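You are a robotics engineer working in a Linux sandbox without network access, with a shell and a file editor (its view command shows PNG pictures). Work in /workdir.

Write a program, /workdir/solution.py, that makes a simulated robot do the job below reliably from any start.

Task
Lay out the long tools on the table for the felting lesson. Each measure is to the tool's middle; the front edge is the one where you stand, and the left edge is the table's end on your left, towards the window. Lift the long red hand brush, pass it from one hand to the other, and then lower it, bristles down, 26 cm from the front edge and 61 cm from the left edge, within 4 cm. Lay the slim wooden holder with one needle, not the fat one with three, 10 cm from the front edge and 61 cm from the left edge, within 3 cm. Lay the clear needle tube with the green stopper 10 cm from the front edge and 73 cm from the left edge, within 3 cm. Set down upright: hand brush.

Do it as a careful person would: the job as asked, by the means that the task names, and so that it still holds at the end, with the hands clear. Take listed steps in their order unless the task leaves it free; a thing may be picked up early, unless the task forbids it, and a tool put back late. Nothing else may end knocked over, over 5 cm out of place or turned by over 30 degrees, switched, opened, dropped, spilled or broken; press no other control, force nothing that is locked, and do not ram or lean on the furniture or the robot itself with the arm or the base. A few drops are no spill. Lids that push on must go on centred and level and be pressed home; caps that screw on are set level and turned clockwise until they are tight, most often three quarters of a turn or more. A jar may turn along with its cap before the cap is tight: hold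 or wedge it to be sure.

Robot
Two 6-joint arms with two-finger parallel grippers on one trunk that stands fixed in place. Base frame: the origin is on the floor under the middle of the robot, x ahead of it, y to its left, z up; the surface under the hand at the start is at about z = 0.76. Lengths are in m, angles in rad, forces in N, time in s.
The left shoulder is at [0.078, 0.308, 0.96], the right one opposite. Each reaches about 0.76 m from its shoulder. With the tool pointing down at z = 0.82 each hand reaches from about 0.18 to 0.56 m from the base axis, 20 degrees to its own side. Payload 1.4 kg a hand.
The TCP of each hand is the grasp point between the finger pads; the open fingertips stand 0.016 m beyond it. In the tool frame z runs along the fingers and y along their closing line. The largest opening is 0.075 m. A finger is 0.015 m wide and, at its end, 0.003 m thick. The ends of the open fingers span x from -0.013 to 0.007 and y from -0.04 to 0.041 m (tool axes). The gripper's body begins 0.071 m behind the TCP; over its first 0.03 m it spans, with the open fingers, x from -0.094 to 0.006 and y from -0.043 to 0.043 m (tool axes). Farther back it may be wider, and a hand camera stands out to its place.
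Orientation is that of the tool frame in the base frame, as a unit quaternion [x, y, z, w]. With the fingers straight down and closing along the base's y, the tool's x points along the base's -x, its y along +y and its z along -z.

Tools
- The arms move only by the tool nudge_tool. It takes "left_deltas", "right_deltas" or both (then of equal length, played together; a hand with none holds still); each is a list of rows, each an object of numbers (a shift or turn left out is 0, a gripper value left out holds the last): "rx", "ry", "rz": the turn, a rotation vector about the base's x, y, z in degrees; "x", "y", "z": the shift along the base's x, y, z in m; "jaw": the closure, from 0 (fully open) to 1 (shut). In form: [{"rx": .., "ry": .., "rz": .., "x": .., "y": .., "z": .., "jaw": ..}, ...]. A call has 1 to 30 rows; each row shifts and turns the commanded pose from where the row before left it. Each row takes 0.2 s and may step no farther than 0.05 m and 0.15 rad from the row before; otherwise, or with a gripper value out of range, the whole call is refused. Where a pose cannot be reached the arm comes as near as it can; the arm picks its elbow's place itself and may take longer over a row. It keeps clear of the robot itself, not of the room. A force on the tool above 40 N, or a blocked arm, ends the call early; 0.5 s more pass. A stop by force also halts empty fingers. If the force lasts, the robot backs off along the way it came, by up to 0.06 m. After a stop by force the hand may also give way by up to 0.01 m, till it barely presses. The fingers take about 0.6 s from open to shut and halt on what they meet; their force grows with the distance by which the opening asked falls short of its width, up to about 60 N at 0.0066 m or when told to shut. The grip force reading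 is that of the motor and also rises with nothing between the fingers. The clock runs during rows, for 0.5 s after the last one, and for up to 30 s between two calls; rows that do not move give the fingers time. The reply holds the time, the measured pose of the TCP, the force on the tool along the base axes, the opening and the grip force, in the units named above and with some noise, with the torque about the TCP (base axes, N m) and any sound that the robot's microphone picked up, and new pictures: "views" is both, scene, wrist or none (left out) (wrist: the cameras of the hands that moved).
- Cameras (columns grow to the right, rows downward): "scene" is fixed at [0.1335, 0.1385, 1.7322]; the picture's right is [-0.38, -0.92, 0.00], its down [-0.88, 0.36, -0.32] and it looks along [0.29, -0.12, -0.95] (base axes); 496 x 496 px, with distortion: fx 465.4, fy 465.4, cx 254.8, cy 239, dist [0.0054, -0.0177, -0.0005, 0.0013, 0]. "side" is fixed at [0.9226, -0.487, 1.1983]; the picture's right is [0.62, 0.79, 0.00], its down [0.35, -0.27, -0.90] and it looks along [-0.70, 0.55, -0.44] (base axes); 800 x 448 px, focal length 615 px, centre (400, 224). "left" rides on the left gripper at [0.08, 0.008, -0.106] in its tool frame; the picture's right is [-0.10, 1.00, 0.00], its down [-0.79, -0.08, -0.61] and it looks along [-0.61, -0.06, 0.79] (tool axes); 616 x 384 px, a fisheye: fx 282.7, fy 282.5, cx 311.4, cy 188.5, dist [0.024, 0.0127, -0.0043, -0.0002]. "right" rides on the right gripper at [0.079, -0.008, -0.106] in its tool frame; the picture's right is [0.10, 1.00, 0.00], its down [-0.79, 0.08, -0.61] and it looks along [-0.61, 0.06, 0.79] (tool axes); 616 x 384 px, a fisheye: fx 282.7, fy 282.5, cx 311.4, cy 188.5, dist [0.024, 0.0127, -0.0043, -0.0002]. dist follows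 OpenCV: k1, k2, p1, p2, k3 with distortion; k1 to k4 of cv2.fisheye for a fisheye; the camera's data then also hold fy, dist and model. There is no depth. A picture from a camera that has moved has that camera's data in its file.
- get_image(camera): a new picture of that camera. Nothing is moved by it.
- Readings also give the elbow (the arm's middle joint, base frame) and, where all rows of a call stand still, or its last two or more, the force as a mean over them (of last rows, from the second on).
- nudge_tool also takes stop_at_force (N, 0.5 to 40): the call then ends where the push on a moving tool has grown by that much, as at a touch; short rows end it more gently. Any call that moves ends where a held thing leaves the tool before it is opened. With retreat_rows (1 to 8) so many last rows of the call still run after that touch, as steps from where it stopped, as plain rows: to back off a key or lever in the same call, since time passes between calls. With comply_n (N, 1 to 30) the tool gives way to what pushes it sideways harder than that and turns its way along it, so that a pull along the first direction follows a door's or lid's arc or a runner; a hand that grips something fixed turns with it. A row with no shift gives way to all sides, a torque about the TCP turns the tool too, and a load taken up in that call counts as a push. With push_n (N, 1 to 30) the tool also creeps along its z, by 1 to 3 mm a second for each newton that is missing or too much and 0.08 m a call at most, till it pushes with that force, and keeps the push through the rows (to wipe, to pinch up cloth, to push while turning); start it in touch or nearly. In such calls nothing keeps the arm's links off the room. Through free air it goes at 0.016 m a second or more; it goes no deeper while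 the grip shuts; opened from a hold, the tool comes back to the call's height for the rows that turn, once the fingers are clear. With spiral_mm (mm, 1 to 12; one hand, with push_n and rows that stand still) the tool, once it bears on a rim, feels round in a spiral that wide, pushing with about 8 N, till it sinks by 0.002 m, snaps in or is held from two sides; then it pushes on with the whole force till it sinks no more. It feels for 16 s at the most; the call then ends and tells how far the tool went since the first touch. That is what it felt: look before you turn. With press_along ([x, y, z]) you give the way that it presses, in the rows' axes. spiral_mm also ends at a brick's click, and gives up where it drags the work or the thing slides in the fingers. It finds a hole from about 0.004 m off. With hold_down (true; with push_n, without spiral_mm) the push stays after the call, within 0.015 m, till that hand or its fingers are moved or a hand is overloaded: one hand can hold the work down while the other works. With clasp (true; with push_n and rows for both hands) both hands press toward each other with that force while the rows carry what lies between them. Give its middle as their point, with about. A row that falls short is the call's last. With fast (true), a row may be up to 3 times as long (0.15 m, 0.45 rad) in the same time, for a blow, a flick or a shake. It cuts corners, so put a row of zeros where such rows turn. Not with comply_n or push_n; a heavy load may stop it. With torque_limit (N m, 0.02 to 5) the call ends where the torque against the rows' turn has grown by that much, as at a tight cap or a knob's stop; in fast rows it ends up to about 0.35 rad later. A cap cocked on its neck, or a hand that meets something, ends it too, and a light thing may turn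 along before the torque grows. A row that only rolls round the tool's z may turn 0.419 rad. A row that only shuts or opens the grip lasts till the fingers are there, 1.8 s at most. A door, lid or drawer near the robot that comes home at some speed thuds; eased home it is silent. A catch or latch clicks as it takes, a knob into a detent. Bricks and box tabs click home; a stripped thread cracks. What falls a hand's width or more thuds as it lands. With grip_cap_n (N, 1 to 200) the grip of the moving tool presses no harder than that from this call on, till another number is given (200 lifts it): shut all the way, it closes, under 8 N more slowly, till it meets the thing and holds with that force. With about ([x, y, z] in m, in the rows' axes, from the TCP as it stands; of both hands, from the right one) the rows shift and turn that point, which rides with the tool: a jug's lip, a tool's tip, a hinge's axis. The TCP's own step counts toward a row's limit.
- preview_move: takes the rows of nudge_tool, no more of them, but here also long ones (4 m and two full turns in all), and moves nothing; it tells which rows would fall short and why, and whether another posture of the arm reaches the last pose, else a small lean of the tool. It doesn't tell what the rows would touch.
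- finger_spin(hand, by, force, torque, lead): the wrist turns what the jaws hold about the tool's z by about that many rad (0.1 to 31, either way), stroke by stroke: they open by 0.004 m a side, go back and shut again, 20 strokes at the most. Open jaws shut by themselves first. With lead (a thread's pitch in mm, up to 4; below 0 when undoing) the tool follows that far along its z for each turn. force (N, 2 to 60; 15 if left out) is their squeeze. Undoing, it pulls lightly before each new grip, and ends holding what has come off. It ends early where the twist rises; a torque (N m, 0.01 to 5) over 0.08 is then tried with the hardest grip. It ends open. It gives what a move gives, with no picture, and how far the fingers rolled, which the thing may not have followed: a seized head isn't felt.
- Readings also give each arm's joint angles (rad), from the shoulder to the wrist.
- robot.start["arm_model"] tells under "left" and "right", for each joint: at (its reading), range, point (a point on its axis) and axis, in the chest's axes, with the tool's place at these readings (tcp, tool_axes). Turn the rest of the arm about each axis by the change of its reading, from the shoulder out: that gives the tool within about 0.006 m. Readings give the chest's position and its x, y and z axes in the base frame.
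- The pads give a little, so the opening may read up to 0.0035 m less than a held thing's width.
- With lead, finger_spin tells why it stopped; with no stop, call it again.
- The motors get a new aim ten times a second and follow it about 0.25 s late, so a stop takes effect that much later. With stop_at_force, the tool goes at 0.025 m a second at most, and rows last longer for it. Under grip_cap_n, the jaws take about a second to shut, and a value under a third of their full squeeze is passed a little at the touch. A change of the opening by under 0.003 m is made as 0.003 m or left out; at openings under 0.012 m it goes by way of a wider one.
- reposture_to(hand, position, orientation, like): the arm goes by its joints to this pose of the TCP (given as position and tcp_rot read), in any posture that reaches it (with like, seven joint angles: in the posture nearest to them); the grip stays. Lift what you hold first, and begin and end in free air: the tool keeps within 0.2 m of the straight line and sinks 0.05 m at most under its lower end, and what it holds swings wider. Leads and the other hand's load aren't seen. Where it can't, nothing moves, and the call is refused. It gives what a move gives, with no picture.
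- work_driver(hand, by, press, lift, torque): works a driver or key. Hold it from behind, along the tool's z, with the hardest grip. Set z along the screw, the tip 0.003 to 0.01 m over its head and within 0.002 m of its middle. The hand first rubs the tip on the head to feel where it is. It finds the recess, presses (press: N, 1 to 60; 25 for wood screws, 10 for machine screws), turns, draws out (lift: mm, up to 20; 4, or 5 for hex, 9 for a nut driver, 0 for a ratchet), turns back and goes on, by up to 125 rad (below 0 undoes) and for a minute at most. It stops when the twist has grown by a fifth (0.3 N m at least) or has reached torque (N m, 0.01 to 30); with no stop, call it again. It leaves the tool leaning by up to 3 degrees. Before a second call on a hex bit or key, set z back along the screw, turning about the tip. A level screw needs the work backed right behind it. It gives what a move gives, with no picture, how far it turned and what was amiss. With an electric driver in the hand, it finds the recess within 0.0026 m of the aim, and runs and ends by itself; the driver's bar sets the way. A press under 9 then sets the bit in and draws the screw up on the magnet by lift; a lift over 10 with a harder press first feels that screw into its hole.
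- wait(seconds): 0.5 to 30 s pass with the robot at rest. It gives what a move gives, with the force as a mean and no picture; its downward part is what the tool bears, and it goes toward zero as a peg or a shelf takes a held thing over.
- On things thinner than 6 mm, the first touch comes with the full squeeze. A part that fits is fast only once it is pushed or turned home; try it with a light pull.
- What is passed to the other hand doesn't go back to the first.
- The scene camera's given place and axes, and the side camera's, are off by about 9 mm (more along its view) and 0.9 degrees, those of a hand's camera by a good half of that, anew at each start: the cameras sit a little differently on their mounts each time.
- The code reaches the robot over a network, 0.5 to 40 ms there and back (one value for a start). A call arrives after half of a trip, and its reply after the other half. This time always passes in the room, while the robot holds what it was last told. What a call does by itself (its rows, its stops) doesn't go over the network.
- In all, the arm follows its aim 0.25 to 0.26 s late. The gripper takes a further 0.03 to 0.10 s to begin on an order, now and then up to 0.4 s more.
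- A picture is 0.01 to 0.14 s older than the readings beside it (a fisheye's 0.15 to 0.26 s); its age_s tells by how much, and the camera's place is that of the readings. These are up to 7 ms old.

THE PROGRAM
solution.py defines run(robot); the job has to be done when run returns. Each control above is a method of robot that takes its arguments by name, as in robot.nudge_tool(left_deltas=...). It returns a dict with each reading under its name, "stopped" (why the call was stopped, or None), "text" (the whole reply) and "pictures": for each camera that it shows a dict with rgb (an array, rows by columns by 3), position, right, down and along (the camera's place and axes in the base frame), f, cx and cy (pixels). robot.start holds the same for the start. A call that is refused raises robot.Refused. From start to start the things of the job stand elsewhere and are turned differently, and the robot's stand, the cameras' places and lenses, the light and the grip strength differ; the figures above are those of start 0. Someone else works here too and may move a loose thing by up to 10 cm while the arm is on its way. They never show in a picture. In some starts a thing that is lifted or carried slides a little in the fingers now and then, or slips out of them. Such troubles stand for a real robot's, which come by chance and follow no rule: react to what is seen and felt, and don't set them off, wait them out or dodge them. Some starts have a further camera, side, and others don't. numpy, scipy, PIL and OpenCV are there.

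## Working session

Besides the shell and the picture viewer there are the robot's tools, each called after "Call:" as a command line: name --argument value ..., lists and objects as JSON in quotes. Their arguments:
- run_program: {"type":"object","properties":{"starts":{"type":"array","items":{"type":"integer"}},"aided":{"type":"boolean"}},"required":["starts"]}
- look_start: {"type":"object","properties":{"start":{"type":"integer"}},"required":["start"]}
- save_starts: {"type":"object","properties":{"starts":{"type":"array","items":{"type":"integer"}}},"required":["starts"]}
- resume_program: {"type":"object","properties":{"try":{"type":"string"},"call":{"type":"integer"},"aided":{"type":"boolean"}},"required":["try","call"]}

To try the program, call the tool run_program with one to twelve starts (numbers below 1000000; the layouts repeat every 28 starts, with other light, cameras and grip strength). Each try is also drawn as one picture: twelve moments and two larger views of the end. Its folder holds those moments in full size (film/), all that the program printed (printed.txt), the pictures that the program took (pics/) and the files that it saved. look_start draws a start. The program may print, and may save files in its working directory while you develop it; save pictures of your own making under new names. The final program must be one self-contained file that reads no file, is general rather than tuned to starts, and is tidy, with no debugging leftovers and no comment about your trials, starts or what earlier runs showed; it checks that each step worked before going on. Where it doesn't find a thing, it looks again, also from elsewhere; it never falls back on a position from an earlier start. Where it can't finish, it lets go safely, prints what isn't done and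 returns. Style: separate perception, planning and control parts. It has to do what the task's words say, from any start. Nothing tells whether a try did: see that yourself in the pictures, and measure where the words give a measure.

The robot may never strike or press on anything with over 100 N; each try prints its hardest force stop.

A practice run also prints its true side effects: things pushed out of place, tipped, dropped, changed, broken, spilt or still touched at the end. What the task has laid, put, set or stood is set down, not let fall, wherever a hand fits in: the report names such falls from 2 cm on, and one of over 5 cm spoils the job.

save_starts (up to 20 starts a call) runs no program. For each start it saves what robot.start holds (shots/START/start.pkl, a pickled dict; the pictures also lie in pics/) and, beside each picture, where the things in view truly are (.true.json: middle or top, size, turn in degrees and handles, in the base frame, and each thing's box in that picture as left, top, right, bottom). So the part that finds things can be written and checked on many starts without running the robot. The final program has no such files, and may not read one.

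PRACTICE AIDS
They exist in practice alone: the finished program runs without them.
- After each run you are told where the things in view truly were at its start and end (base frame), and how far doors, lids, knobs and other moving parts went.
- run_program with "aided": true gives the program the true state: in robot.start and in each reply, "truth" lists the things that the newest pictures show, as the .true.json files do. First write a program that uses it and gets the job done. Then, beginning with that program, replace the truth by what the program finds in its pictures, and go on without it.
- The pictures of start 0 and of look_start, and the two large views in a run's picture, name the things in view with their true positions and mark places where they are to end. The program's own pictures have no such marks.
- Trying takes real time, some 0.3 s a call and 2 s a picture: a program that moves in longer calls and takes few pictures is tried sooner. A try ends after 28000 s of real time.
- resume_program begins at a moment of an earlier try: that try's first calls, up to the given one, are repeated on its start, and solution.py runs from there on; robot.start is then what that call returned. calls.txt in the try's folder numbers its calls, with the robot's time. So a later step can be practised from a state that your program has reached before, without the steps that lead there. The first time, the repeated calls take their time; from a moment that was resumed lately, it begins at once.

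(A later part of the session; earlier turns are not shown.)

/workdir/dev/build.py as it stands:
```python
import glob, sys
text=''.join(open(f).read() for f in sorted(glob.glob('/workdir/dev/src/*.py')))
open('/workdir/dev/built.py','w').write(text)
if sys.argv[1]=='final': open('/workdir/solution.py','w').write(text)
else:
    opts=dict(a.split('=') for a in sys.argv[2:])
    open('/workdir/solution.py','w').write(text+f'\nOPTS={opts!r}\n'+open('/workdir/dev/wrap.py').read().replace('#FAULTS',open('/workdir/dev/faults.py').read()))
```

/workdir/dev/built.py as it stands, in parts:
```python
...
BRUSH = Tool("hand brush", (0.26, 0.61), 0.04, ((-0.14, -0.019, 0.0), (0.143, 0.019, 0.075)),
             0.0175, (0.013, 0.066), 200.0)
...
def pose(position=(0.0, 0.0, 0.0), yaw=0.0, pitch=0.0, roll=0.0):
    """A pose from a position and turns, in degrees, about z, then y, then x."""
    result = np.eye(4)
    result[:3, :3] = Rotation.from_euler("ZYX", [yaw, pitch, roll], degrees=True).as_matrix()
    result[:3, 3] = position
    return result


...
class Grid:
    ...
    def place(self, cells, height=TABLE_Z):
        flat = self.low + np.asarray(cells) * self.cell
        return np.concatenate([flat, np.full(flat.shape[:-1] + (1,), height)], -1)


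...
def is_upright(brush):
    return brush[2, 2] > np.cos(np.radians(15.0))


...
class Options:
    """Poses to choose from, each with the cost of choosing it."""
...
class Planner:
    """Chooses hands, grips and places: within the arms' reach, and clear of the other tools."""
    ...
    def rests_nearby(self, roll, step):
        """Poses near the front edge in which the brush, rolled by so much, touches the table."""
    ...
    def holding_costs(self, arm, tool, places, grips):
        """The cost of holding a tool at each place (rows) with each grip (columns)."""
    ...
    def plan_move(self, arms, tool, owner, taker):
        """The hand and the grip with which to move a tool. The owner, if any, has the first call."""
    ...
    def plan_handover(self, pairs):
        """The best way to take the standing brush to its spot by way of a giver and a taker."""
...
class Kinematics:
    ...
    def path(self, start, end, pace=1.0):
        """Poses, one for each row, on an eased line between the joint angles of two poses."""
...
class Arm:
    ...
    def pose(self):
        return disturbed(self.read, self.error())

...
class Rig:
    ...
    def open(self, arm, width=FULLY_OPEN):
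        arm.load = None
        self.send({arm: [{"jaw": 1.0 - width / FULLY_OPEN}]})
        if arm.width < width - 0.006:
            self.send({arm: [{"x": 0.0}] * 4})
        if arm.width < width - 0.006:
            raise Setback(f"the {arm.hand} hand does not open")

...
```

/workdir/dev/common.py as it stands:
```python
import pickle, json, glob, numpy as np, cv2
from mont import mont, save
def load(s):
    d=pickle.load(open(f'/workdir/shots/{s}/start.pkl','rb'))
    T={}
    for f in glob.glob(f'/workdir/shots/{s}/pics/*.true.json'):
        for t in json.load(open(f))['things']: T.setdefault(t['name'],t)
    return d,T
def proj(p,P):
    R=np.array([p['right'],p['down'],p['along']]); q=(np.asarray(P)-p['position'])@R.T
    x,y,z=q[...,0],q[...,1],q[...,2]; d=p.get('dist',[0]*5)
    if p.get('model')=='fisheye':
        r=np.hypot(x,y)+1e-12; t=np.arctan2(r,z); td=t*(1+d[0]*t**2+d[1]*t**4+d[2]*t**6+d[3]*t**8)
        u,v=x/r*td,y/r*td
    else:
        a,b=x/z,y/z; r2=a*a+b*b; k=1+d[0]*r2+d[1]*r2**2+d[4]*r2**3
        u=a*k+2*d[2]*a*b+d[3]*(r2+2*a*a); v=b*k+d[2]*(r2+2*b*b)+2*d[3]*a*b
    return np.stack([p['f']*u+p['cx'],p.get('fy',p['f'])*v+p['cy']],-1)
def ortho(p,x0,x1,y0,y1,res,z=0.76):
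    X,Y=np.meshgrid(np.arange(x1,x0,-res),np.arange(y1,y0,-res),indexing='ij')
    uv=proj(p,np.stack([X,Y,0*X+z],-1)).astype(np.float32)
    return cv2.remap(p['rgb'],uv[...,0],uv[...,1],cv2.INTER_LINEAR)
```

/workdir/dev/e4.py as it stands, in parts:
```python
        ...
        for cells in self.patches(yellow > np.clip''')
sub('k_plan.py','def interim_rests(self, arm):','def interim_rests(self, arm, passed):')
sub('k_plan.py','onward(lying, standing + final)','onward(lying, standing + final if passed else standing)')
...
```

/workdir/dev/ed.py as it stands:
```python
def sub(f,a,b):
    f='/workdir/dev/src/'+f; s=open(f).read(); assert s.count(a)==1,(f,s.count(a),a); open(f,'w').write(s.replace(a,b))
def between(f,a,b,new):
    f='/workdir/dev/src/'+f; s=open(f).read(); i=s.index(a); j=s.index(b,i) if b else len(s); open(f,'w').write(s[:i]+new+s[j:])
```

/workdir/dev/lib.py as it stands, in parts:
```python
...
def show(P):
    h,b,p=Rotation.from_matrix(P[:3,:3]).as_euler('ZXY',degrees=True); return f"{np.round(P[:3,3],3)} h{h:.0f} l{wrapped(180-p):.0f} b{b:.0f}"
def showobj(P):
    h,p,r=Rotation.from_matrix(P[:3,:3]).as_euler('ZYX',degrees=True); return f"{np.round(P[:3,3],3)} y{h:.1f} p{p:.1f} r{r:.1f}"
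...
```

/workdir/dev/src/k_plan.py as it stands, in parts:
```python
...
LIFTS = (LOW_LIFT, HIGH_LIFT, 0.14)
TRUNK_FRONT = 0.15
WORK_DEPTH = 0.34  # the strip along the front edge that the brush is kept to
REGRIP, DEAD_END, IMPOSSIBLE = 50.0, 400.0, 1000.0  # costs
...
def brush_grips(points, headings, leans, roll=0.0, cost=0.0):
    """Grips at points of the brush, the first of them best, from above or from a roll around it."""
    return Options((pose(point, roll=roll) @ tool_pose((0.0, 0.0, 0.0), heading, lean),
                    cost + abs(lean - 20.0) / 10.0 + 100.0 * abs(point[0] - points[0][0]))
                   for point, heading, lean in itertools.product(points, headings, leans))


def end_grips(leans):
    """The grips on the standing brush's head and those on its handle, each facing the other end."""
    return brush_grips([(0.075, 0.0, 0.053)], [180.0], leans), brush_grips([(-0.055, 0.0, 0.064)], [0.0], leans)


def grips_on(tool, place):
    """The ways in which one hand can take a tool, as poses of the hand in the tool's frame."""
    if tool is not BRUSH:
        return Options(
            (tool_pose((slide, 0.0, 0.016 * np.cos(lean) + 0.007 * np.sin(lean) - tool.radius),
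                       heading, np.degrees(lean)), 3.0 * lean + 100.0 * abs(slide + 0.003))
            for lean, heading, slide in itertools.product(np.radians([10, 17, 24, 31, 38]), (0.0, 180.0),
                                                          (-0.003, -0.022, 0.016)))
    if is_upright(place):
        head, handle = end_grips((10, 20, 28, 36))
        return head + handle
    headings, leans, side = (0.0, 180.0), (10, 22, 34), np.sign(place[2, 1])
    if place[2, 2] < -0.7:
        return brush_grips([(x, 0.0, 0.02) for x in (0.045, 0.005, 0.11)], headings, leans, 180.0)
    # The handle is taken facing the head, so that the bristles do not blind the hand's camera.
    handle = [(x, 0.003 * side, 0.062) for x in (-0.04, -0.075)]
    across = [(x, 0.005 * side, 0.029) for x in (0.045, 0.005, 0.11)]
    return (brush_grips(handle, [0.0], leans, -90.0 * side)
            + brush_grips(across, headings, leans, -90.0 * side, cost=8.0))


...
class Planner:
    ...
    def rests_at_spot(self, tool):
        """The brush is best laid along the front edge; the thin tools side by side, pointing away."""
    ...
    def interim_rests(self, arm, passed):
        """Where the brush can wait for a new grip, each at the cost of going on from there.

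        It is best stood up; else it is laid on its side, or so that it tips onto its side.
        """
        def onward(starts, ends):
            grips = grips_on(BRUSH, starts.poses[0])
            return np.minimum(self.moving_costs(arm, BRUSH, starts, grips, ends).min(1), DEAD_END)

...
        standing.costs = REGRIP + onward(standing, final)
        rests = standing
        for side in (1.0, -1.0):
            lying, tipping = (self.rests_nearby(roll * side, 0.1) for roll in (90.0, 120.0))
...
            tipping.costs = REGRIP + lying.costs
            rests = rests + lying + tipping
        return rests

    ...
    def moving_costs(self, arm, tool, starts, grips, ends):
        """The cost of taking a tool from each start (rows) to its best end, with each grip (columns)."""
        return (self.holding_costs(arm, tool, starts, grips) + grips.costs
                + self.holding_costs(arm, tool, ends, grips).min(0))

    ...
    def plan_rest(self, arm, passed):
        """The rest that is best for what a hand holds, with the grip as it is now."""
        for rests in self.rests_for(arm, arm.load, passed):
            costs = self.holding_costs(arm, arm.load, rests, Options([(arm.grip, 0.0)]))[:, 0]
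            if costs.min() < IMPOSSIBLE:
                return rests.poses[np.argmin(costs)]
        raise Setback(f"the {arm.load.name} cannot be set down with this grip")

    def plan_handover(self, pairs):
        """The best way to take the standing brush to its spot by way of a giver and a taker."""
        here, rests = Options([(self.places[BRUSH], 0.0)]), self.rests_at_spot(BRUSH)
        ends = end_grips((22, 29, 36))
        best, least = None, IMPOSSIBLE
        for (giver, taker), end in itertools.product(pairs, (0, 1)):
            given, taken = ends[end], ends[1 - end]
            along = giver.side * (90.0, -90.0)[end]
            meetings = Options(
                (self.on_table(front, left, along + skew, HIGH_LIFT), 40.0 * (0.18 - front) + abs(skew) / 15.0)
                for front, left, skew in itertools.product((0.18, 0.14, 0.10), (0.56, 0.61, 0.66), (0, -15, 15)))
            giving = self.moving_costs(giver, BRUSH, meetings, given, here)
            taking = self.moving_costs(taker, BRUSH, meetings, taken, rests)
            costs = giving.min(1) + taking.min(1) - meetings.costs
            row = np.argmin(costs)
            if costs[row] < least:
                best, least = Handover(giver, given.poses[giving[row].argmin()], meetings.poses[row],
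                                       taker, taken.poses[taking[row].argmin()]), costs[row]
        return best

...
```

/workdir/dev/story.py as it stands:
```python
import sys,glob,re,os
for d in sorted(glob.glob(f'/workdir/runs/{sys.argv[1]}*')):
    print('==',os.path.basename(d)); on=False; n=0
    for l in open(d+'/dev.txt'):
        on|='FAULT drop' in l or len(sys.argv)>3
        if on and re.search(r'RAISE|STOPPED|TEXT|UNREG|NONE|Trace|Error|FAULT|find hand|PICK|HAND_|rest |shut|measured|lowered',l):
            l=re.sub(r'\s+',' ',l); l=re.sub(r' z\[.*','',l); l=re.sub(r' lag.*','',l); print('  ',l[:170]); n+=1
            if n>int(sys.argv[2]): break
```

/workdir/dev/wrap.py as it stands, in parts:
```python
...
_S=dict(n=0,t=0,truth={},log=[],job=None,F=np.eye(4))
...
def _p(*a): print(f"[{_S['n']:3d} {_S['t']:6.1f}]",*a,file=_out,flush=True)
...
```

Call:
resume_program --try "024_start16" --call 60 --aided true

```text
start 16: the program ran to its end; ended at 148 s after 11 calls; force stops 0; side effects: brush is still touched; picture: runs/026_start16/film.png
truly, at the start (base frame, m): hand brush middle [0.437, 0.12, 0.799], turned -95.0 degrees; craft table top [0.78, -0.1, 0.76], turned -90.0 degrees; slim wooden needle holder middle [0.38, -0.21, 0.766], turned 0.0 degrees; spare needle tube middle [0.476, -0.201, 0.769], turned -90.0 degrees; needle peg middle [0.379, -0.254, 0.766], turned 0.0 degrees; needle tube stopper middle [0.43, -0.201, 0.769], turned -90.0 degrees; spare felting needle middle [0.478, -0.201, 0.765], turned -89.0 degrees; spare felting needle middle [0.478, -0.199, 0.764], turned -90.0 degrees; kitchen scale tare button middle [0.614, 0.485, 0.779], slid to -0.0 (shut 0.0, open 0.002); lilac wool tuft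 middle [0.617, 0.4, 0.771]; punch cap middle [0.639, -0.227, 0.775], turned -85.0 degrees; wooden holder handle middle [0.663, -0.199, 0.773], turned -90.0 degrees; kitchen scale middle [0.7, 0.54, 0.769], turned -90.0 degrees; yellow wool tuft middle [0.671, 0.33, 0.769]; wooden three-needle holder middle [0.695, -0.199, 0.773], turned -90.0 degrees; clear needle guard middle [0.668, -0.045, 0.786], slid to -0.0 (shut 0.0, open 0.022)
truly, at the end (base frame, m): hand brush middle [0.543, 0.042, 0.931], turned -69.0 degrees; craft table top [0.78, -0.1, 0.76], turned -90.0 degrees; slim wooden needle holder middle [0.38, -0.21, 0.766], turned 0.0 degrees; spare needle tube middle [0.476, -0.201, 0.769], turned -90.0 degrees; clear needle guard middle [0.668, -0.045, 0.786], slid to -0.0 (shut 0.0, open 0.022); guard lock collar middle [0.676, -0.055, 0.786], turned to -0.0 degrees (shut 0.0, open 60.0); short felting needle middle [0.38, -0.275, 0.766], turned 0.0 degrees; seven-needle felting punch middle [0.694, -0.081, 0.786], turned 36.0 degrees; needle peg middle [0.379, -0.254, 0.766], turned 0.0 degrees; felting pad middle [0.733, -0.084, 0.766]; square shade card middle [0.774, -0.038, 0.772], its own corners [[0.711, -0.036, 0.772], [0.776, -0.1, 0.772], [0.836, -0.04, 0.772], [0.771, 0.024, 0.772]], 100% lying open; yellow wool tuft middle [0.671, 0.33, 0.769]; needle tube stopper middle [0.43, -0.201, 0.769], turned -90.0 degrees; spare felting needle middle [0.478, -0.199, 0.764], turned -90.0 degrees; spare felting needle middle [0.478, -0.201, 0.765], turned -89.0 degrees; wooden holder handle middle [0.663, -0.199, 0.773], turned -90.0 degrees
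truly, parts that move: kitchen scale tare button slides from 0 (shut) to 2 (open) mm: -0 at the start, -0 to -0 on the way, -0 at the end; clear needle guard slides from 0 (shut) to 22 (open) mm: -0 at the start, -0 to -0 on the way, -0 at the end; guard lock collar turns from 0 (shut) to 60 (open) degrees: -0 at the start, -0 to -0 on the way, -0 at the end; tool drawer slides from 0 (shut) to 300 (open) mm: 0 at the start, 0 to 0 on the way, 0 at the end
134.2 0.0223 None [-0.052 -0.016 -0.001] -93.0 56 [ 0.06  0.54 -0.84]
137.1 0.0217 None [-0.053 -0.016  0.002] -92.0 52 [ 0.06  0.54 -0.84]
140.0 0.0217 None [-0.052 -0.016  0.002] -92.0 52 [ 0.06  0.54 -0.84]
140.9 0.0217 None [-0.052 -0.015  0.001] -89.0 44 [ 0.1   0.65 -0.76]
141.8 0.0217 None [-0.051 -0.014 -0.001] -86.0 36 [ 0.13  0.74 -0.66]
142.8 0.0217 None [-0.05  -0.012 -0.003] -83.0 29 [ 0.15  0.81 -0.56]
143.7 0.0217 None [-0.049 -0.012 -0.003] -80.0 22 [ 0.15  0.87 -0.46]
144.6 0.0217 None [-0.047 -0.01  -0.004] -77.0 17 [ 0.15  0.92 -0.37]
145.7 0.0217 None [-0.047 -0.01  -0.005] -74.0 11 [ 0.13  0.95 -0.28]
146.7 0.0217 None [-0.047 -0.009 -0.005] -71.0 7 [ 0.11  0.97 -0.21]
147.6 0.0217 None [-0.045 -0.008 -0.005] -69.0 5 [ 0.09  0.98 -0.16]
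```

```bash
cd /workdir/dev; cat >> faults.py <<'EOF'
if 'lay' in OPTS:
    _oldrest=Planner.plan_rest
    def _rest(self,arm,passed):
        if _S.get('laid') or arm.load is not BRUSH: return _oldrest(self,arm,passed)
        _S['laid']=True
        rests=self.rests_nearby(90.0,0.05)+self.rests_nearby(-90.0,0.05)+self.rests_nearby(60.0,0.05)+self.rests_nearby(-60.0,0.05)
        c=self.holding_costs(arm,BRUSH,rests,Options([(arm.grip,0.0)]))[:,0]+30*np.abs(rests.poses[:,0,3]-0.47); _p('LAY',c.min())
        return rests.poses[np.argmin(c)]
    Planner.plan_rest=_rest
EOF
python build.py dev lay=1 only=0
```

```text
(no output)
```

Call:
run_program --starts '[11,17]' --aided true

```text
start 11: the program ran to its end; ended at 258 s after 126 calls; force stops 0; side effects: none; picture: runs/027_start11/film.png
truly, at the start (base frame, m): hand brush middle [0.525, 0.206, 0.799], turned -54.0 degrees; craft table top [0.83, -0.15, 0.76], turned -90.0 degrees; slim wooden needle holder middle [0.43, -0.26, 0.766], turned 0.0 degrees; spare needle tube middle [0.526, -0.251, 0.769], turned -90.0 degrees; needle peg middle [0.429, -0.304, 0.766], turned 0.0 degrees; short felting needle middle [0.43, -0.325, 0.766], turned 0.0 degrees; needle tube stopper middle [0.48, -0.251, 0.769], turned -90.0 degrees; spare felting needle middle [0.528, -0.249, 0.764], turned -90.0 degrees; spare felting needle middle [0.528, -0.251, 0.765], turned -89.0 degrees; punch cap middle [0.689, -0.277, 0.775], turned -85.0 degrees; wooden holder handle middle [0.713, -0.249, 0.773], turned -90.0 degrees; kitchen scale tare button middle [0.664, 0.435, 0.779], slid to -0.0 (shut 0.0, open 0.002)
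truly, at the end (base frame, m): hand brush middle [0.599, -0.002, 0.799], turned -90.0 degrees; craft table top [0.83, -0.15, 0.76], turned -90.0 degrees; slim wooden needle holder middle [0.43, -0.26, 0.766], turned 0.0 degrees; spare needle tube middle [0.526, -0.251, 0.769], turned -90.0 degrees; short felting needle middle [0.43, -0.325, 0.766], turned 0.0 degrees; needle peg middle [0.429, -0.304, 0.766], turned 0.0 degrees; needle tube stopper middle [0.48, -0.251, 0.769], turned -90.0 degrees; spare felting needle middle [0.528, -0.251, 0.765], turned -89.0 degrees; spare felting needle middle [0.528, -0.249, 0.764], turned -90.0 degrees
truly, parts that move: kitchen scale tare button slides from 0 (shut) to 2 (open) mm: -0 at the start, -0 to -0 on the way, -0 at the end; clear needle guard slides from 0 (shut) to 22 (open) mm: -0 at the start, -0 to -0 on the way, -0 at the end; guard lock collar turns from 0 (shut) to 60 (open) degrees: -0 at the start, -0 to -0 on the way, -0 at the end; tool drawer slides from 0 (shut) to 300 (open) mm: 0 at the start, 0 to 0 on the way, 0 at the end
Done: all three tools were seen in their places.
calls 126 sim 255.8 real 540

start 17: the program ran to its end; ended at 323 s after 155 calls; force stops 0; side effects: none; picture: runs/027_start17/film.png
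truly, at the start (base frame, m): hand brush middle [0.535, 0.203, 0.799], turned -100.0 degrees; craft table top [0.78, -0.15, 0.76], turned -90.0 degrees; slim wooden needle holder middle [0.38, -0.26, 0.766], turned 0.0 degrees; spare needle tube middle [0.476, -0.251, 0.769], turned -90.0 degrees; needle peg middle [0.379, -0.304, 0.766], turned 0.0 degrees; needle tube stopper middle [0.43, -0.251, 0.769], turned -90.0 degrees; spare felting needle middle [0.478, -0.249, 0.764], turned -90.0 degrees; kitchen scale tare button middle [0.614, 0.435, 0.779], slid to -0.0 (shut 0.0, open 0.002); lilac wool tuft middle [0.617, 0.35, 0.771]; kitchen scale middle [0.7, 0.49, 0.769], turned -90.0 degrees; punch cap middle [0.639, -0.277, 0.775], turned -85.0 degrees; yellow wool tuft middle [0.671, 0.28, 0.769]; wooden holder handle middle [0.663, -0.249, 0.773], turned -90.0 degrees
truly, at the end (base frame, m): hand brush middle [0.553, -0.008, 0.799], turned -100.0 degrees; craft table top [0.78, -0.15, 0.76], turned -90.0 degrees; slim wooden needle holder middle [0.38, -0.26, 0.766], turned 0.0 degrees; spare needle tube middle [0.476, -0.251, 0.769], turned -90.0 degrees; clear needle guard middle [0.668, -0.095, 0.786], slid to -0.0 (shut 0.0, open 0.022); guard lock collar middle [0.676, -0.105, 0.786], turned to -0.0 degrees (shut 0.0, open 60.0); spare felting needle middle [0.478, -0.249, 0.764], turned -90.0 degrees; seven-needle felting punch middle [0.694, -0.131, 0.786], turned 36.0 degrees; needle tube stopper middle [0.43, -0.251, 0.769], turned -90.0 degrees; wooden holder handle middle [0.663, -0.249, 0.773], turned -90.0 degrees; punch cap middle [0.639, -0.277, 0.775], turned -85.0 degrees; felting pad middle [0.733, -0.134, 0.766]; wooden three-needle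 holder middle [0.695, -0.249, 0.773], turned -90.0 degrees; holder needle middle [0.73, -0.245, 0.771], turned -90.0 degrees; leather thumb guard middle [0.709, -0.287, 0.764]; square shade card middle [0.774, -0.088, 0.772], its own corners [[0.711, -0.086, 0.772], [0.776, -0.15, 0.772], [0.836, -0.09, 0.772], [0.771, -0.026, 0.772]], 100% lying open
truly, parts that move: kitchen scale tare button slides from 0 (shut) to 2 (open) mm: -0 at the start, -0 to -0 on the way, -0 at the end; notions drawer slides from 0 (shut) to 300 (open) mm: 0 at the start, 0 to 0 on the way, 0 at the end; clear needle guard slides from 0 (shut) to 22 (open) mm: -0 at the start, -0 to -0 on the way, -0 at the end; guard lock collar turns from 0 (shut) to 60 (open) degrees: -0 at the start, -0 to -0 on the way, -0 at the end; tool drawer slides from 0 (shut) to 300 (open) mm: 0 at the start, 0 to 0 on the way, 0 at the end
Done: all three tools were seen in their places.
calls 155 sim 321.8 real 663
```

```bash
cd /workdir/dev; python story.py 027 90 all | grep -E "==|rest|RAISE|UNREG|NONE"; python - <<'EOF'
import glob,re,os
# how far the brush slid between the planned and the measured grip in nominal runs
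for d in sorted(glob.glob('/workdir/runs/01[2-5]_*')+glob.glob('/workdir/runs/023*')):
    L=open(d+'/dev.txt').read().split('\n'); out=[]
    for a,b in zip(L,L[1:]):
        if 'expected' in a and 'measured' in b:
            g=[re.search(r'grip \[(.*?)\] h(\S+) l(\S+) b(\S+)',x) for x in (a,b)]
            p=[[float(v) for v in x.group(1).split()] for x in g]
            dl=(float(g[1].group(3))-float(g[0].group(3))+180)%360-180
            if abs(p[1][0]-p[0][0])>0.011 or abs(p[1][2]-p[0][2])>0.006 or abs(dl)>7: out.append((a[:5],p[0],p[1],dl))
    if out and '023_start11' not in d: print(os.path.basename(d),out)
EOF
```

```text
== 027_start11
   [ 74 153.1] rest [ 0.431 -0.078 0.778] y-60.1 p0.0 r-90.0 hand [ 0.478 -0.103 0.782] h120 l22 b-0 
   [107 215.8] rest [ 0.596 -0.003 0.76 ] y-90.1 p0.0 r0.0 hand [0.595 0.038 0.822] h80 l-180 b90 
== 027_start17
   [ 57 135.4] rest [0.377 0.152 0.778] y-100.2 p0.0 r-90.0 hand [0.398 0.103 0.783] h80 l10 b0 
   [ 89 198.2] rest [ 0.528 -0.057 0.76 ] y-60.2 p0.0 r0.0 hand [ 0.506 -0.024 0.822] h98 l-180 b90 
   [138 301.2] rest [ 0.548 -0.007 0.76 ] y-100.2 p0.0 r0.0 hand [ 0.536 -0.082 0.81 ] h80 l29 b0 
015_start5119 [('[ 42 ', [0.075, 0.0, 0.053], [0.076, -0.0, 0.046], 0.0)]
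```

```bash
cd /workdir/dev; grep -B4 -A3 "RAISE" ../runs/013_start16/dev.txt | cut -c1-200; cat > t32.py <<'EOF'
from lib import *
for s in range(28):
    d,T=load(s); c=T['craft table']['top']; b=T['hand brush']; print(f"({c[0]-.49:.2f} {c[1]+.76:.2f}: {b['centre'][0]:.2f} {b['centre'][1]:.2f} {b['yaw']:.0f})",end=' ')
print()
d,T=load(0); arms=[Arm(d,h) for h in HANDS]; rng=np.random.default_rng(0); bad=0
for k in range(150):
    fx=rng.choice([.24,.29,.34]); ly=rng.choice([.61,.66,.71]); C=pose((fx,ly,0.76))
    B=pose((fx+rng.uniform(.04,.25),ly-rng.uniform(.32,.67),0.76),rng.uniform(-180,180))
    P=Planner(C,{BRUSH:B,HOLDER:pose((fx+.09,ly-0.87,.766),-90),TUBE:pose((fx+.186,ly-0.86,.769))})
    p=P.plan_handover([arms,arms[::-1]])
    if p is None:
        bad+=1
        try: a,g=P.plan_move(arms,BRUSH,None,None); print(k,fx,ly,showobj(B),'fallback',a.hand)
        except Failure as e: print(k,fx,ly,showobj(B),e)
print(bad)
EOF
python t32.py
```

```text
[ 32   75.3]   measured [ 0.464 -0.015  0.838] y-90.4 p-5.4 r-1.9 grip [0.075 0.    0.05 ] h-180 l32 b-1 mid [ 0.465 -0.011  0.877]  TRUE(32) [ 0.464 -0.014  0.877] y-90.0 t6 z[0.825, 0.93]
[ 34   79.9]   settled left [0.466 0.046 0.897] h-91 l41 b-2 [-0.5 -0.4  0.3] [-0.3  0.4  0.1] lag [1.9 2.  5.4] [-0.2 -0.5 -0. ]
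[ 35   81.4]   shut left 0.0217 59.1 [-0.055  0.     0.064] h-0 l36 b0
[ 36   83.6] TEXT ["right hand out of reach, approached as far as the arm can: row 1 (row 1: the arm can't take that pose from this posture; short by 0.0 m and 0.052 rad)"]
[ 36   83.6] RAISE Setback a move was cut short: out of reach
[ 36   83.6] LET_GO
[ 38   86.0]   moved right [ 0.467 -0.125  0.975] h90 l27 b1 7mm 0.7deg w0.0748 
[ 40   91.8]   moved right [ 0.27 -0.4   1.  ] h-0 l2 b0 16mm 0.6deg w0.0748 SHORT
(0.29 0.61: 0.47 0.15 -52) (0.29 0.61: 0.45 0.02 91) (0.34 0.66: 0.57 0.06 176) (0.24 0.71: 0.37 0.11 69) (0.34 0.66: 0.46 0.14 71) (0.29 0.61: 0.38 -0.05 46) (0.29 0.66: 0.47 0.04 34) (0.24 0.66: 0.41 0.27 -36) (0.29 0.66: 0.46 0.19 117) (0.29 0.61: 0.52 0.10 69) (0.29 0.71: 0.39 0.08 3) (0.34 0.61: 0.53 0.21 -54) (0.34 0.66: 0.45 0.21 100) (0.29 0.66: 0.46 0.14 64) (0.29 0.71: 0.47 0.38 -68) (0.24 0.66: 0.31 0.31 -125) (0.29 0.66: 0.44 0.12 -95) (0.29 0.61: 0.54 0.20 -100) (0.34 0.66: 0.50 0.10 -155) (0.29 0.66: 0.44 0.11 -68) (0.29 0.66: 0.40 0.23 -4) (0.29 0.61: 0.52 0.13 129) (0.29 0.61: 0.50 0.07 -112) (0.29 0.66: 0.48 0.16 37) (0.29 0.66: 0.44 0.08 146) (0.29 0.66: 0.50 0.09 98) (0.24 0.61: 0.45 0.14 64) (0.34 0.66: 0.38 0.12 -87) 
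6 0.24 0.66 [ 0.361 -0.009  0.76 ] y173.1 p0.0 r0.0 fallback left
17 0.24 0.66 [0.302 0.12  0.76 ] y153.8 p0.0 r0.0 fallback right
32 0.24 0.61 [0.341 0.085 0.76 ] y19.5 p0.0 r0.0 fallback left
39 0.29 0.71 [0.357 0.087 0.76 ] y-158.6 p0.0 r0.0 fallback left
46 0.24 0.71 [0.315 0.252 0.76 ] y147.7 p0.0 r0.0 the hand brush is out of reach
72 0.29 0.66 [0.35  0.203 0.76 ] y-153.5 p0.0 r0.0 fallback left
83 0.24 0.66 [0.285 0.283 0.76 ] y138.0 p0.0 r0.0 the hand brush is out of reach
139 0.24 0.71 [0.337 0.154 0.76 ] y24.5 p0.0 r0.0 fallback left
142 0.24 0.71 [0.285 0.259 0.76 ] y-9.6 p0.0 r0.0 the hand brush is out of reach
9
```

```bash
cd /workdir/dev; cat > e5.py <<'EOF'
from ed import *
sub('k_plan.py','''    if is_upright(place):
        head, handle = end_grips((10, 20, 28, 36))
        return head + handle
    headings, leans, side = (0.0, 180.0), (10, 22, 34), np.sign(place[2, 1])
''','''    headings, leans, side = (0.0, 180.0), (10, 22, 34), np.sign(place[2, 1])
    if is_upright(place):
        head, handle = end_grips(leans)
        others = [(0.02, 0.0, 0.053), (0.075, 0.0, 0.053), (-0.055, 0.0, 0.064)]
        return head + handle + brush_grips(others, headings, leans, cost=8.0)
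''')
between('k_plan.py','        def onward(starts, ends):','        rests = standing\n','''        def onward(starts, grips, ends):
            costs = self.moving_costs(arm, BRUSH, starts, grips, ends).min(1)
            return REGRIP + np.minimum(costs, DEAD_END)

        standing, final = self.rests_nearby(0.0, 0.05), self.rests_at_spot(BRUSH)
        head, handle = end_grips(PASSING_LEANS)
        standing.costs = onward(standing, head + handle, final)
''')
sub('k_plan.py','''            lying.costs = REGRIP + onward(lying, standing + final if passed else standing)
''','''            lying.costs = onward(lying, grips_on(BRUSH, lying.poses[0]),
                                 standing + final if passed else standing)
''')
sub('k_plan.py','ends = end_grips((22, 29, 36))','ends = end_grips(PASSING_LEANS)')
sub('k_plan.py','TRUNK_FRONT = 0.15\n','PASSING_LEANS = (22.0, 29.0, 36.0)  # degrees by which two hands on the brush lean apart\nTRUNK_FRONT = 0.15\n')
EOF
python e5.py; cat > t32.py <<'EOF'
from lib import *
d,T=load(0); arms=[Arm(d,h) for h in HANDS]; rng=np.random.default_rng(int(sys.argv[1])); bad=0
for k in range(200):
    fx=rng.choice([.24,.29,.34]); ly=rng.choice([.61,.66,.71]); C=pose((fx,ly,0.76))
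    B=pose((fx+rng.uniform(.04,.26),ly-rng.uniform(.30,.69),0.76),rng.uniform(-180,180))
    P=Planner(C,{BRUSH:B,HOLDER:pose((fx+.09,ly-0.87,.766),-90),TUBE:pose((fx+.186,ly-0.86,.769))})
    p=P.plan_handover([arms,arms[::-1]])
    if p is None:
        bad+=1
        try:
            a,g=P.plan_move(arms,BRUSH,None,None); a.load,a.grip=BRUSH,g; r=P.plan_rest(a,False); P.places[BRUSH]=r
            p=P.plan_handover([(a,arms[1-arms.index(a)])])
            print(k,fx,ly,showobj(B)[:28],a.hand,g[0,3],show(B@g),'->',showobj(r),p is not None)
        except Failure as e: print(k,fx,ly,showobj(B),e)
print(bad)
EOF
sed -i '1a import sys' t32.py; python t32.py 0 > o1.txt & python t32.py 1 > o2.txt; wait; cat o1.txt o2.txt
```

```text
6 0.24 0.66 [ 0.364 -0.029  0.76 ] y173. left 0.075 [ 0.29  -0.02   0.813] h-7 l10 b0 -> [0.38 0.2  0.76] y100.0 p0.0 r0.0 True
17 0.24 0.66 [0.303 0.115 0.76 ] y153.8 p right -0.055 [0.353 0.09  0.824] h154 l10 b0 -> [0.38 0.1  0.76] y40.0 p0.0 r0.0 True
32 0.24 0.61 [0.343 0.081 0.76 ] y19.5 p0 left -0.055 [0.292 0.063 0.824] h19 l10 b0 -> [0.38 0.15 0.76] y0.0 p0.0 r0.0 True
39 0.29 0.71 [0.358 0.073 0.76 ] y-158.6  left 0.075 [0.288 0.045 0.813] h21 l10 b0 -> [0.43 0.25 0.76] y100.0 p0.0 r0.0 True
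46 0.24 0.71 [0.317 0.256 0.76 ] y147.7 p left 0.02 [0.3   0.266 0.813] h-32 l22 b0 -> [0.38 0.25 0.76] y100.0 p0.0 r0.0 True
72 0.29 0.66 [0.351 0.207 0.76 ] y-153.5  left 0.075 [0.284 0.174 0.813] h27 l10 b0 -> [0.43 0.2  0.76] y100.0 p0.0 r0.0 True
83 0.24 0.66 [0.285 0.296 0.76 ] y138.0 p left 0.02 [0.27  0.31  0.813] h-42 l10 b0 -> [0.38 0.2  0.76] y100.0 p0.0 r0.0 True
142 0.24 0.71 [0.285 0.264 0.76 ] y-9.6 p0 left 0.02 [0.305 0.261 0.813] h-10 l22 b0 -> [0.38 0.25 0.76] y0.0 p0.0 r0.0 True
165 0.29 0.71 [0.346 0.105 0.76 ] y-8.8 p0 left -0.055 [0.291 0.114 0.824] h-9 l10 b0 -> [0.43 0.25 0.76] y0.0 p0.0 r0.0 True
192 0.24 0.71 [0.323 0.295 0.76 ] y34.4 p0 left -0.055 [0.278 0.264 0.824] h34 l10 b0 -> [0.38 0.25 0.76] y0.0 p0.0 r0.0 True
10
2 0.29 0.66 [0.336 0.066 0.76 ] y13.7 p0 left -0.055 [0.283 0.053 0.824] h14 l10 b0 -> [0.43 0.2  0.76] y0.0 p0.0 r0.0 True
5 0.24 0.71 [0.342 0.221 0.76 ] y173.1 p left 0.02 [0.322 0.223 0.813] h-7 l22 b0 -> [0.38 0.25 0.76] y100.0 p0.0 r0.0 True
23 0.29 0.66 [0.331 0.258 0.76 ] y-28.4 p left -0.055 [0.283 0.284 0.824] h-28 l10 b0 -> [0.43 0.2  0.76] y0.0 p0.0 r0.0 True
38 0.34 0.61 [0.566 0.261 0.76 ] y84.1 p0 left 0.02 [0.568 0.281 0.813] h84 l22 b0 -> [0.48 0.15 0.76] y80.0 p0.0 r0.0 True
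57 0.24 0.61 [0.318 0.235 0.76 ] y13.3 p0 left 0.02 [0.338 0.24  0.813] h13 l22 b0 -> [0.38 0.15 0.76] y0.0 p0.0 r0.0 True
61 0.24 0.61 [0.338 0.198 0.76 ] y-144.8  left 0.075 [0.277 0.154 0.813] h35 l10 b0 -> [0.38 0.15 0.76] y100.0 p0.0 r0.0 True
64 0.24 0.61 [0.298 0.226 0.76 ] y-30.7 p left 0.02 [0.315 0.215 0.813] h-31 l22 b0 -> [0.38 0.15 0.76] y0.0 p0.0 r0.0 True
66 0.29 0.71 [0.344 0.374 0.76 ] y166.7 p left 0.02 [0.324 0.378 0.813] h-13 l22 b0 -> [0.43 0.25 0.76] y100.0 p0.0 r0.0 True
81 0.24 0.66 [0.293 0.11  0.76 ] y-163.2  left 0.02 [0.274 0.105 0.813] h17 l10 b0 -> [0.38 0.2  0.76] y100.0 p0.0 r0.0 True
88 0.24 0.66 [0.347 0.292 0.76 ] y-5.3 p0 left -0.055 [0.292 0.297 0.824] h-5 l10 b0 -> [0.38 0.2  0.76] y0.0 p0.0 r0.0 True
101 0.24 0.71 [0.328 0.284 0.76 ] y15.0 p0 left -0.055 [0.275 0.27  0.824] h15 l10 b0 -> [0.38 0.25 0.76] y0.0 p0.0 r0.0 True
133 0.24 0.71 [0.309 0.283 0.76 ] y160.1 p left 0.02 [0.29  0.289 0.813] h-20 l10 b0 -> [0.38 0.25 0.76] y100.0 p0.0 r0.0 True
135 0.34 0.71 [0.578 0.131 0.76 ] y63.2 p0.0 r0.0 the hand brush is out of reach
150 0.29 0.61 [0.338 0.01  0.76 ] y162.1 p left 0.02 [0.319 0.016 0.813] h-18 l22 b0 -> [0.43 0.15 0.76] y100.0 p0.0 r0.0 True
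154 0.29 0.66 [0.338 0.32  0.76 ] y8.6 p0. left -0.055 [0.284 0.312 0.824] h9 l10 b0 -> [0.43 0.2  0.76] y0.0 p0.0 r0.0 True
170 0.34 0.71 [0.585 0.236 0.76 ] y82.8 p0.0 r0.0 the hand brush is out of reach
16
```

```bash
cd /workdir/dev; cp -r src src_bak3; which black ruff flake8 pyflakes pycodestyle pylint; python -c "import pyflakes" ; cat > e6.py <<'EOF'
from ed import *
sub('k_plan.py','others = [(0.02, 0.0, 0.053), (0.075, 0.0, 0.053), (-0.055, 0.0, 0.064)]','''others = [(x, 0.0, 0.053 if x > 0.0 else 0.064) for x in (0.02, 0.075, -0.055, 0.12, -0.095)]''')
EOF
python e6.py; awk 'length>100{print FILENAME":"FNR": "$0}' src/*.py | sed 's/^src\///'
```

```text
a_head.py:53: HOLDER = Tool("slim needle holder", (0.10, 0.61), 0.03, ((-0.05, -0.006, -0.006), (0.095, 0.006, 0.006)),
b_view.py:126:         self.red = self.inside & (self.redness > 0.38) & (self.yellowness < 0.5 * self.redness - 0.15)
b_view.py:127:         self.green = self.inside & (self.redness < -0.4) & (self.yellowness > -0.05) & (self.brightness > -1.6)
b_view.py:166:         return (1 - share) * sample(image, self.pixels) + share * sample(blur(image, 1.4), self.pixels)
b_view.py:196:             peak = correlation_peak(self.pattern[patch], mine[patch], pattern[window], known[window])
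b_view.py:201:         return np.reshape(cells, (-1, 2)), np.reshape(shifts, (-1, 2)), np.reshape(weights, (-1, 2, 2))
c_map.py:73:         rates = np.stack([(misses(error + step) - now) / 0.01 for step in 0.01 * np.diag(doubt)], -1)
c_map.py:100:                 parts.append((0.5 * miss / (1.0 + (miss ** 2).sum(1, keepdims=True) / 4) ** 0.35).ravel())
c_map.py:126:             -slopes[1] * strip, points[..., 1], depth - 0.14, -skew + np.arange(-0.02, 0.021, 0.005))
e_tools.py:3:                                np.interp(np.linspace(-0.13, 0.135, 19), [-0.14, 0.02], [0.067, 0.053])])
e_tools.py:11:     pose((0.0, 0.0, height), pitch=pitch, roll=roll) @ pose(-BRUSH_PIVOT) for height, pitch, roll in (
e_tools.py:19:     return np.linalg.norm(np.maximum(excess, 0.0), axis=-1) + np.minimum(excess.max(-1), 0.0) - radius
e_tools.py:101:         return np.where(self.free & ~(self.hairy & from_below), distances, np.maximum(distances, 0.0))
e_tools.py:168:         fits = [self.fit(expected @ pose((slide, 0.0, 0.0)), HELD_DOUBT, expected[:3, :3], grip_point)
e_tools.py:236:         core = np.where(np.abs(acrosses) < 0.007, 1 / 7, np.where(np.abs(acrosses) > 0.015, -1 / 6, 0.0))
e_tools.py:240:             contrasts = [np.clip(-self.strip(self.yellow, frame, alongs, acrosses), -0.05, 0.15) @ core
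e_tools.py:244:             on_wood = self.strip(self.wood, frame, alongs[clear], [-0.02, 0.02]) if clear.sum() > 8 else 0
e_tools.py:246:                 grey = np.maximum(-self.strip(self.yellow, frame, alongs[clear], acrosses) - 0.04, 1e-6)
f_eyes.py:64:             bristles = BRUSH in self.places and BRUSH.distance(self.places[BRUSH], ray).min() < 0.005
k_plan.py:49:     return np.vstack([HAND_BODY, finger - (0.0, opening / 2, 0.0), finger + (0.0, opening / 2, 0.0)])
k_plan.py:62:     return np.where(is_level(hands)[..., None, None], backed(hands, 0.07), backed(hands, STAND_OFFS[-1]))
k_plan.py:107:     return brush_grips([(0.075, 0.0, 0.053)], [180.0], leans), brush_grips([(-0.055, 0.0, 0.064)], [0.0], leans)
k_plan.py:116:             for lean, heading, slide in itertools.product(np.radians([10, 17, 24, 31, 38]), (0.0, 180.0),
k_plan.py:121:         others = [(x, 0.0, 0.053 if x > 0.0 else 0.064) for x in (0.02, 0.075, -0.055, 0.12, -0.095)]
k_plan.py:156:         """The brush is best laid along the front edge; the thin tools side by side, pointing away."""
k_plan.py:164:                        for (heading, skew), short in itertools.product(zip(headings, skews), (0.0, 0.01)))
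k_plan.py:172:                            np.arange(0.14, 0.30, step), np.arange(0.46, 0.77, step), range(0, 360, 20))
k_plan.py:222:                 + 5.0 * np.maximum(hands[..., 0, 0], 0.0) + 3.0 * hands[..., 2, 1] ** 2 + places.costs[:, None])
k_plan.py:225:         """The cost of taking a tool from each start (rows) to its best end, with each grip (columns)."""
k_plan.py:237:         """The hand and the grip with which to move a tool. The owner, if any, has the first call."""
k_plan.py:265:                 (self.on_table(front, left, along + skew, HIGH_LIFT), 40.0 * (0.18 - front) + abs(skew) / 15.0)
k_plan.py:266:                 for front, left, skew in itertools.product((0.18, 0.14, 0.10), (0.56, 0.61, 0.66), (0, -15, 15)))
k_plan.py:272:                 best, least = Handover(giver, given.poses[giving[row].argmin()], meetings.poses[row],
k_plan.py:277:         """The least height above its rest at which a tool is carried clear of the table and the others."""
k_plan.py:281:             ends = [arm.reading_for(raised(arm, end, goal[2, 3] + lift)) for end in (arm.pose(), goal)]
k_plan.py:284:             if self.clearance(arm.load, swept).min() > 0.015 and swept[..., 2].min() > TABLE_Z + lift / 3:
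p_kin.py:49:         room = np.min([room.min(1), room[:, 4] - WRIST_MARGIN, 0.4 * (angles[:, 2] - STRAIGHTEST_ELBOW),
q_rig.py:58:             reply = self.robot.nudge_tool(**{f"{arm.hand}_deltas": rows[arm] for arm in rows}, **options)
q_rig.py:63:         cut_short = reply["stopped"] or (moving and "out of reach" in reply["text"] and "out of reach")
s_job.py:52:         ready = tool is not BRUSH or (self.taker is not None and is_upright(self.eyes.places[BRUSH]))
s_job.py:181:         points = [*apply(arm.load_pose(), lattice(*tool.box)), *apply(arm.pose(), hand_parts(arm.width))]
s_job.py:208:         """Takes the empty hands away; sets down what is still held, and takes that hand away too."""which: no black in (/usr/local/sbin:/usr/local/bin:/usr/sbin:/usr/bin:/sbin:/bin)
which: no ruff in (/usr/local/sbin:/usr/local/bin:/usr/sbin:/usr/bin:/sbin:/bin)
which: no flake8 in (/usr/local/sbin:/usr/local/bin:/usr/sbin:/usr/bin:/sbin:/bin)
which: no pyflakes in (/usr/local/sbin:/usr/local/bin:/usr/sbin:/usr/bin:/sbin:/bin)
which: no pycodestyle in (/usr/local/sbin:/usr/local/bin:/usr/sbin:/usr/bin:/sbin:/bin)
which: no pylint in (/usr/local/sbin:/usr/local/bin:/usr/sbin:/usr/bin:/sbin:/bin)
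Traceback (most recent call last):
  File "<string>", line 1, in <module>
    import pyflakes
ModuleNotFoundError: No module named 'pyflakes'
```

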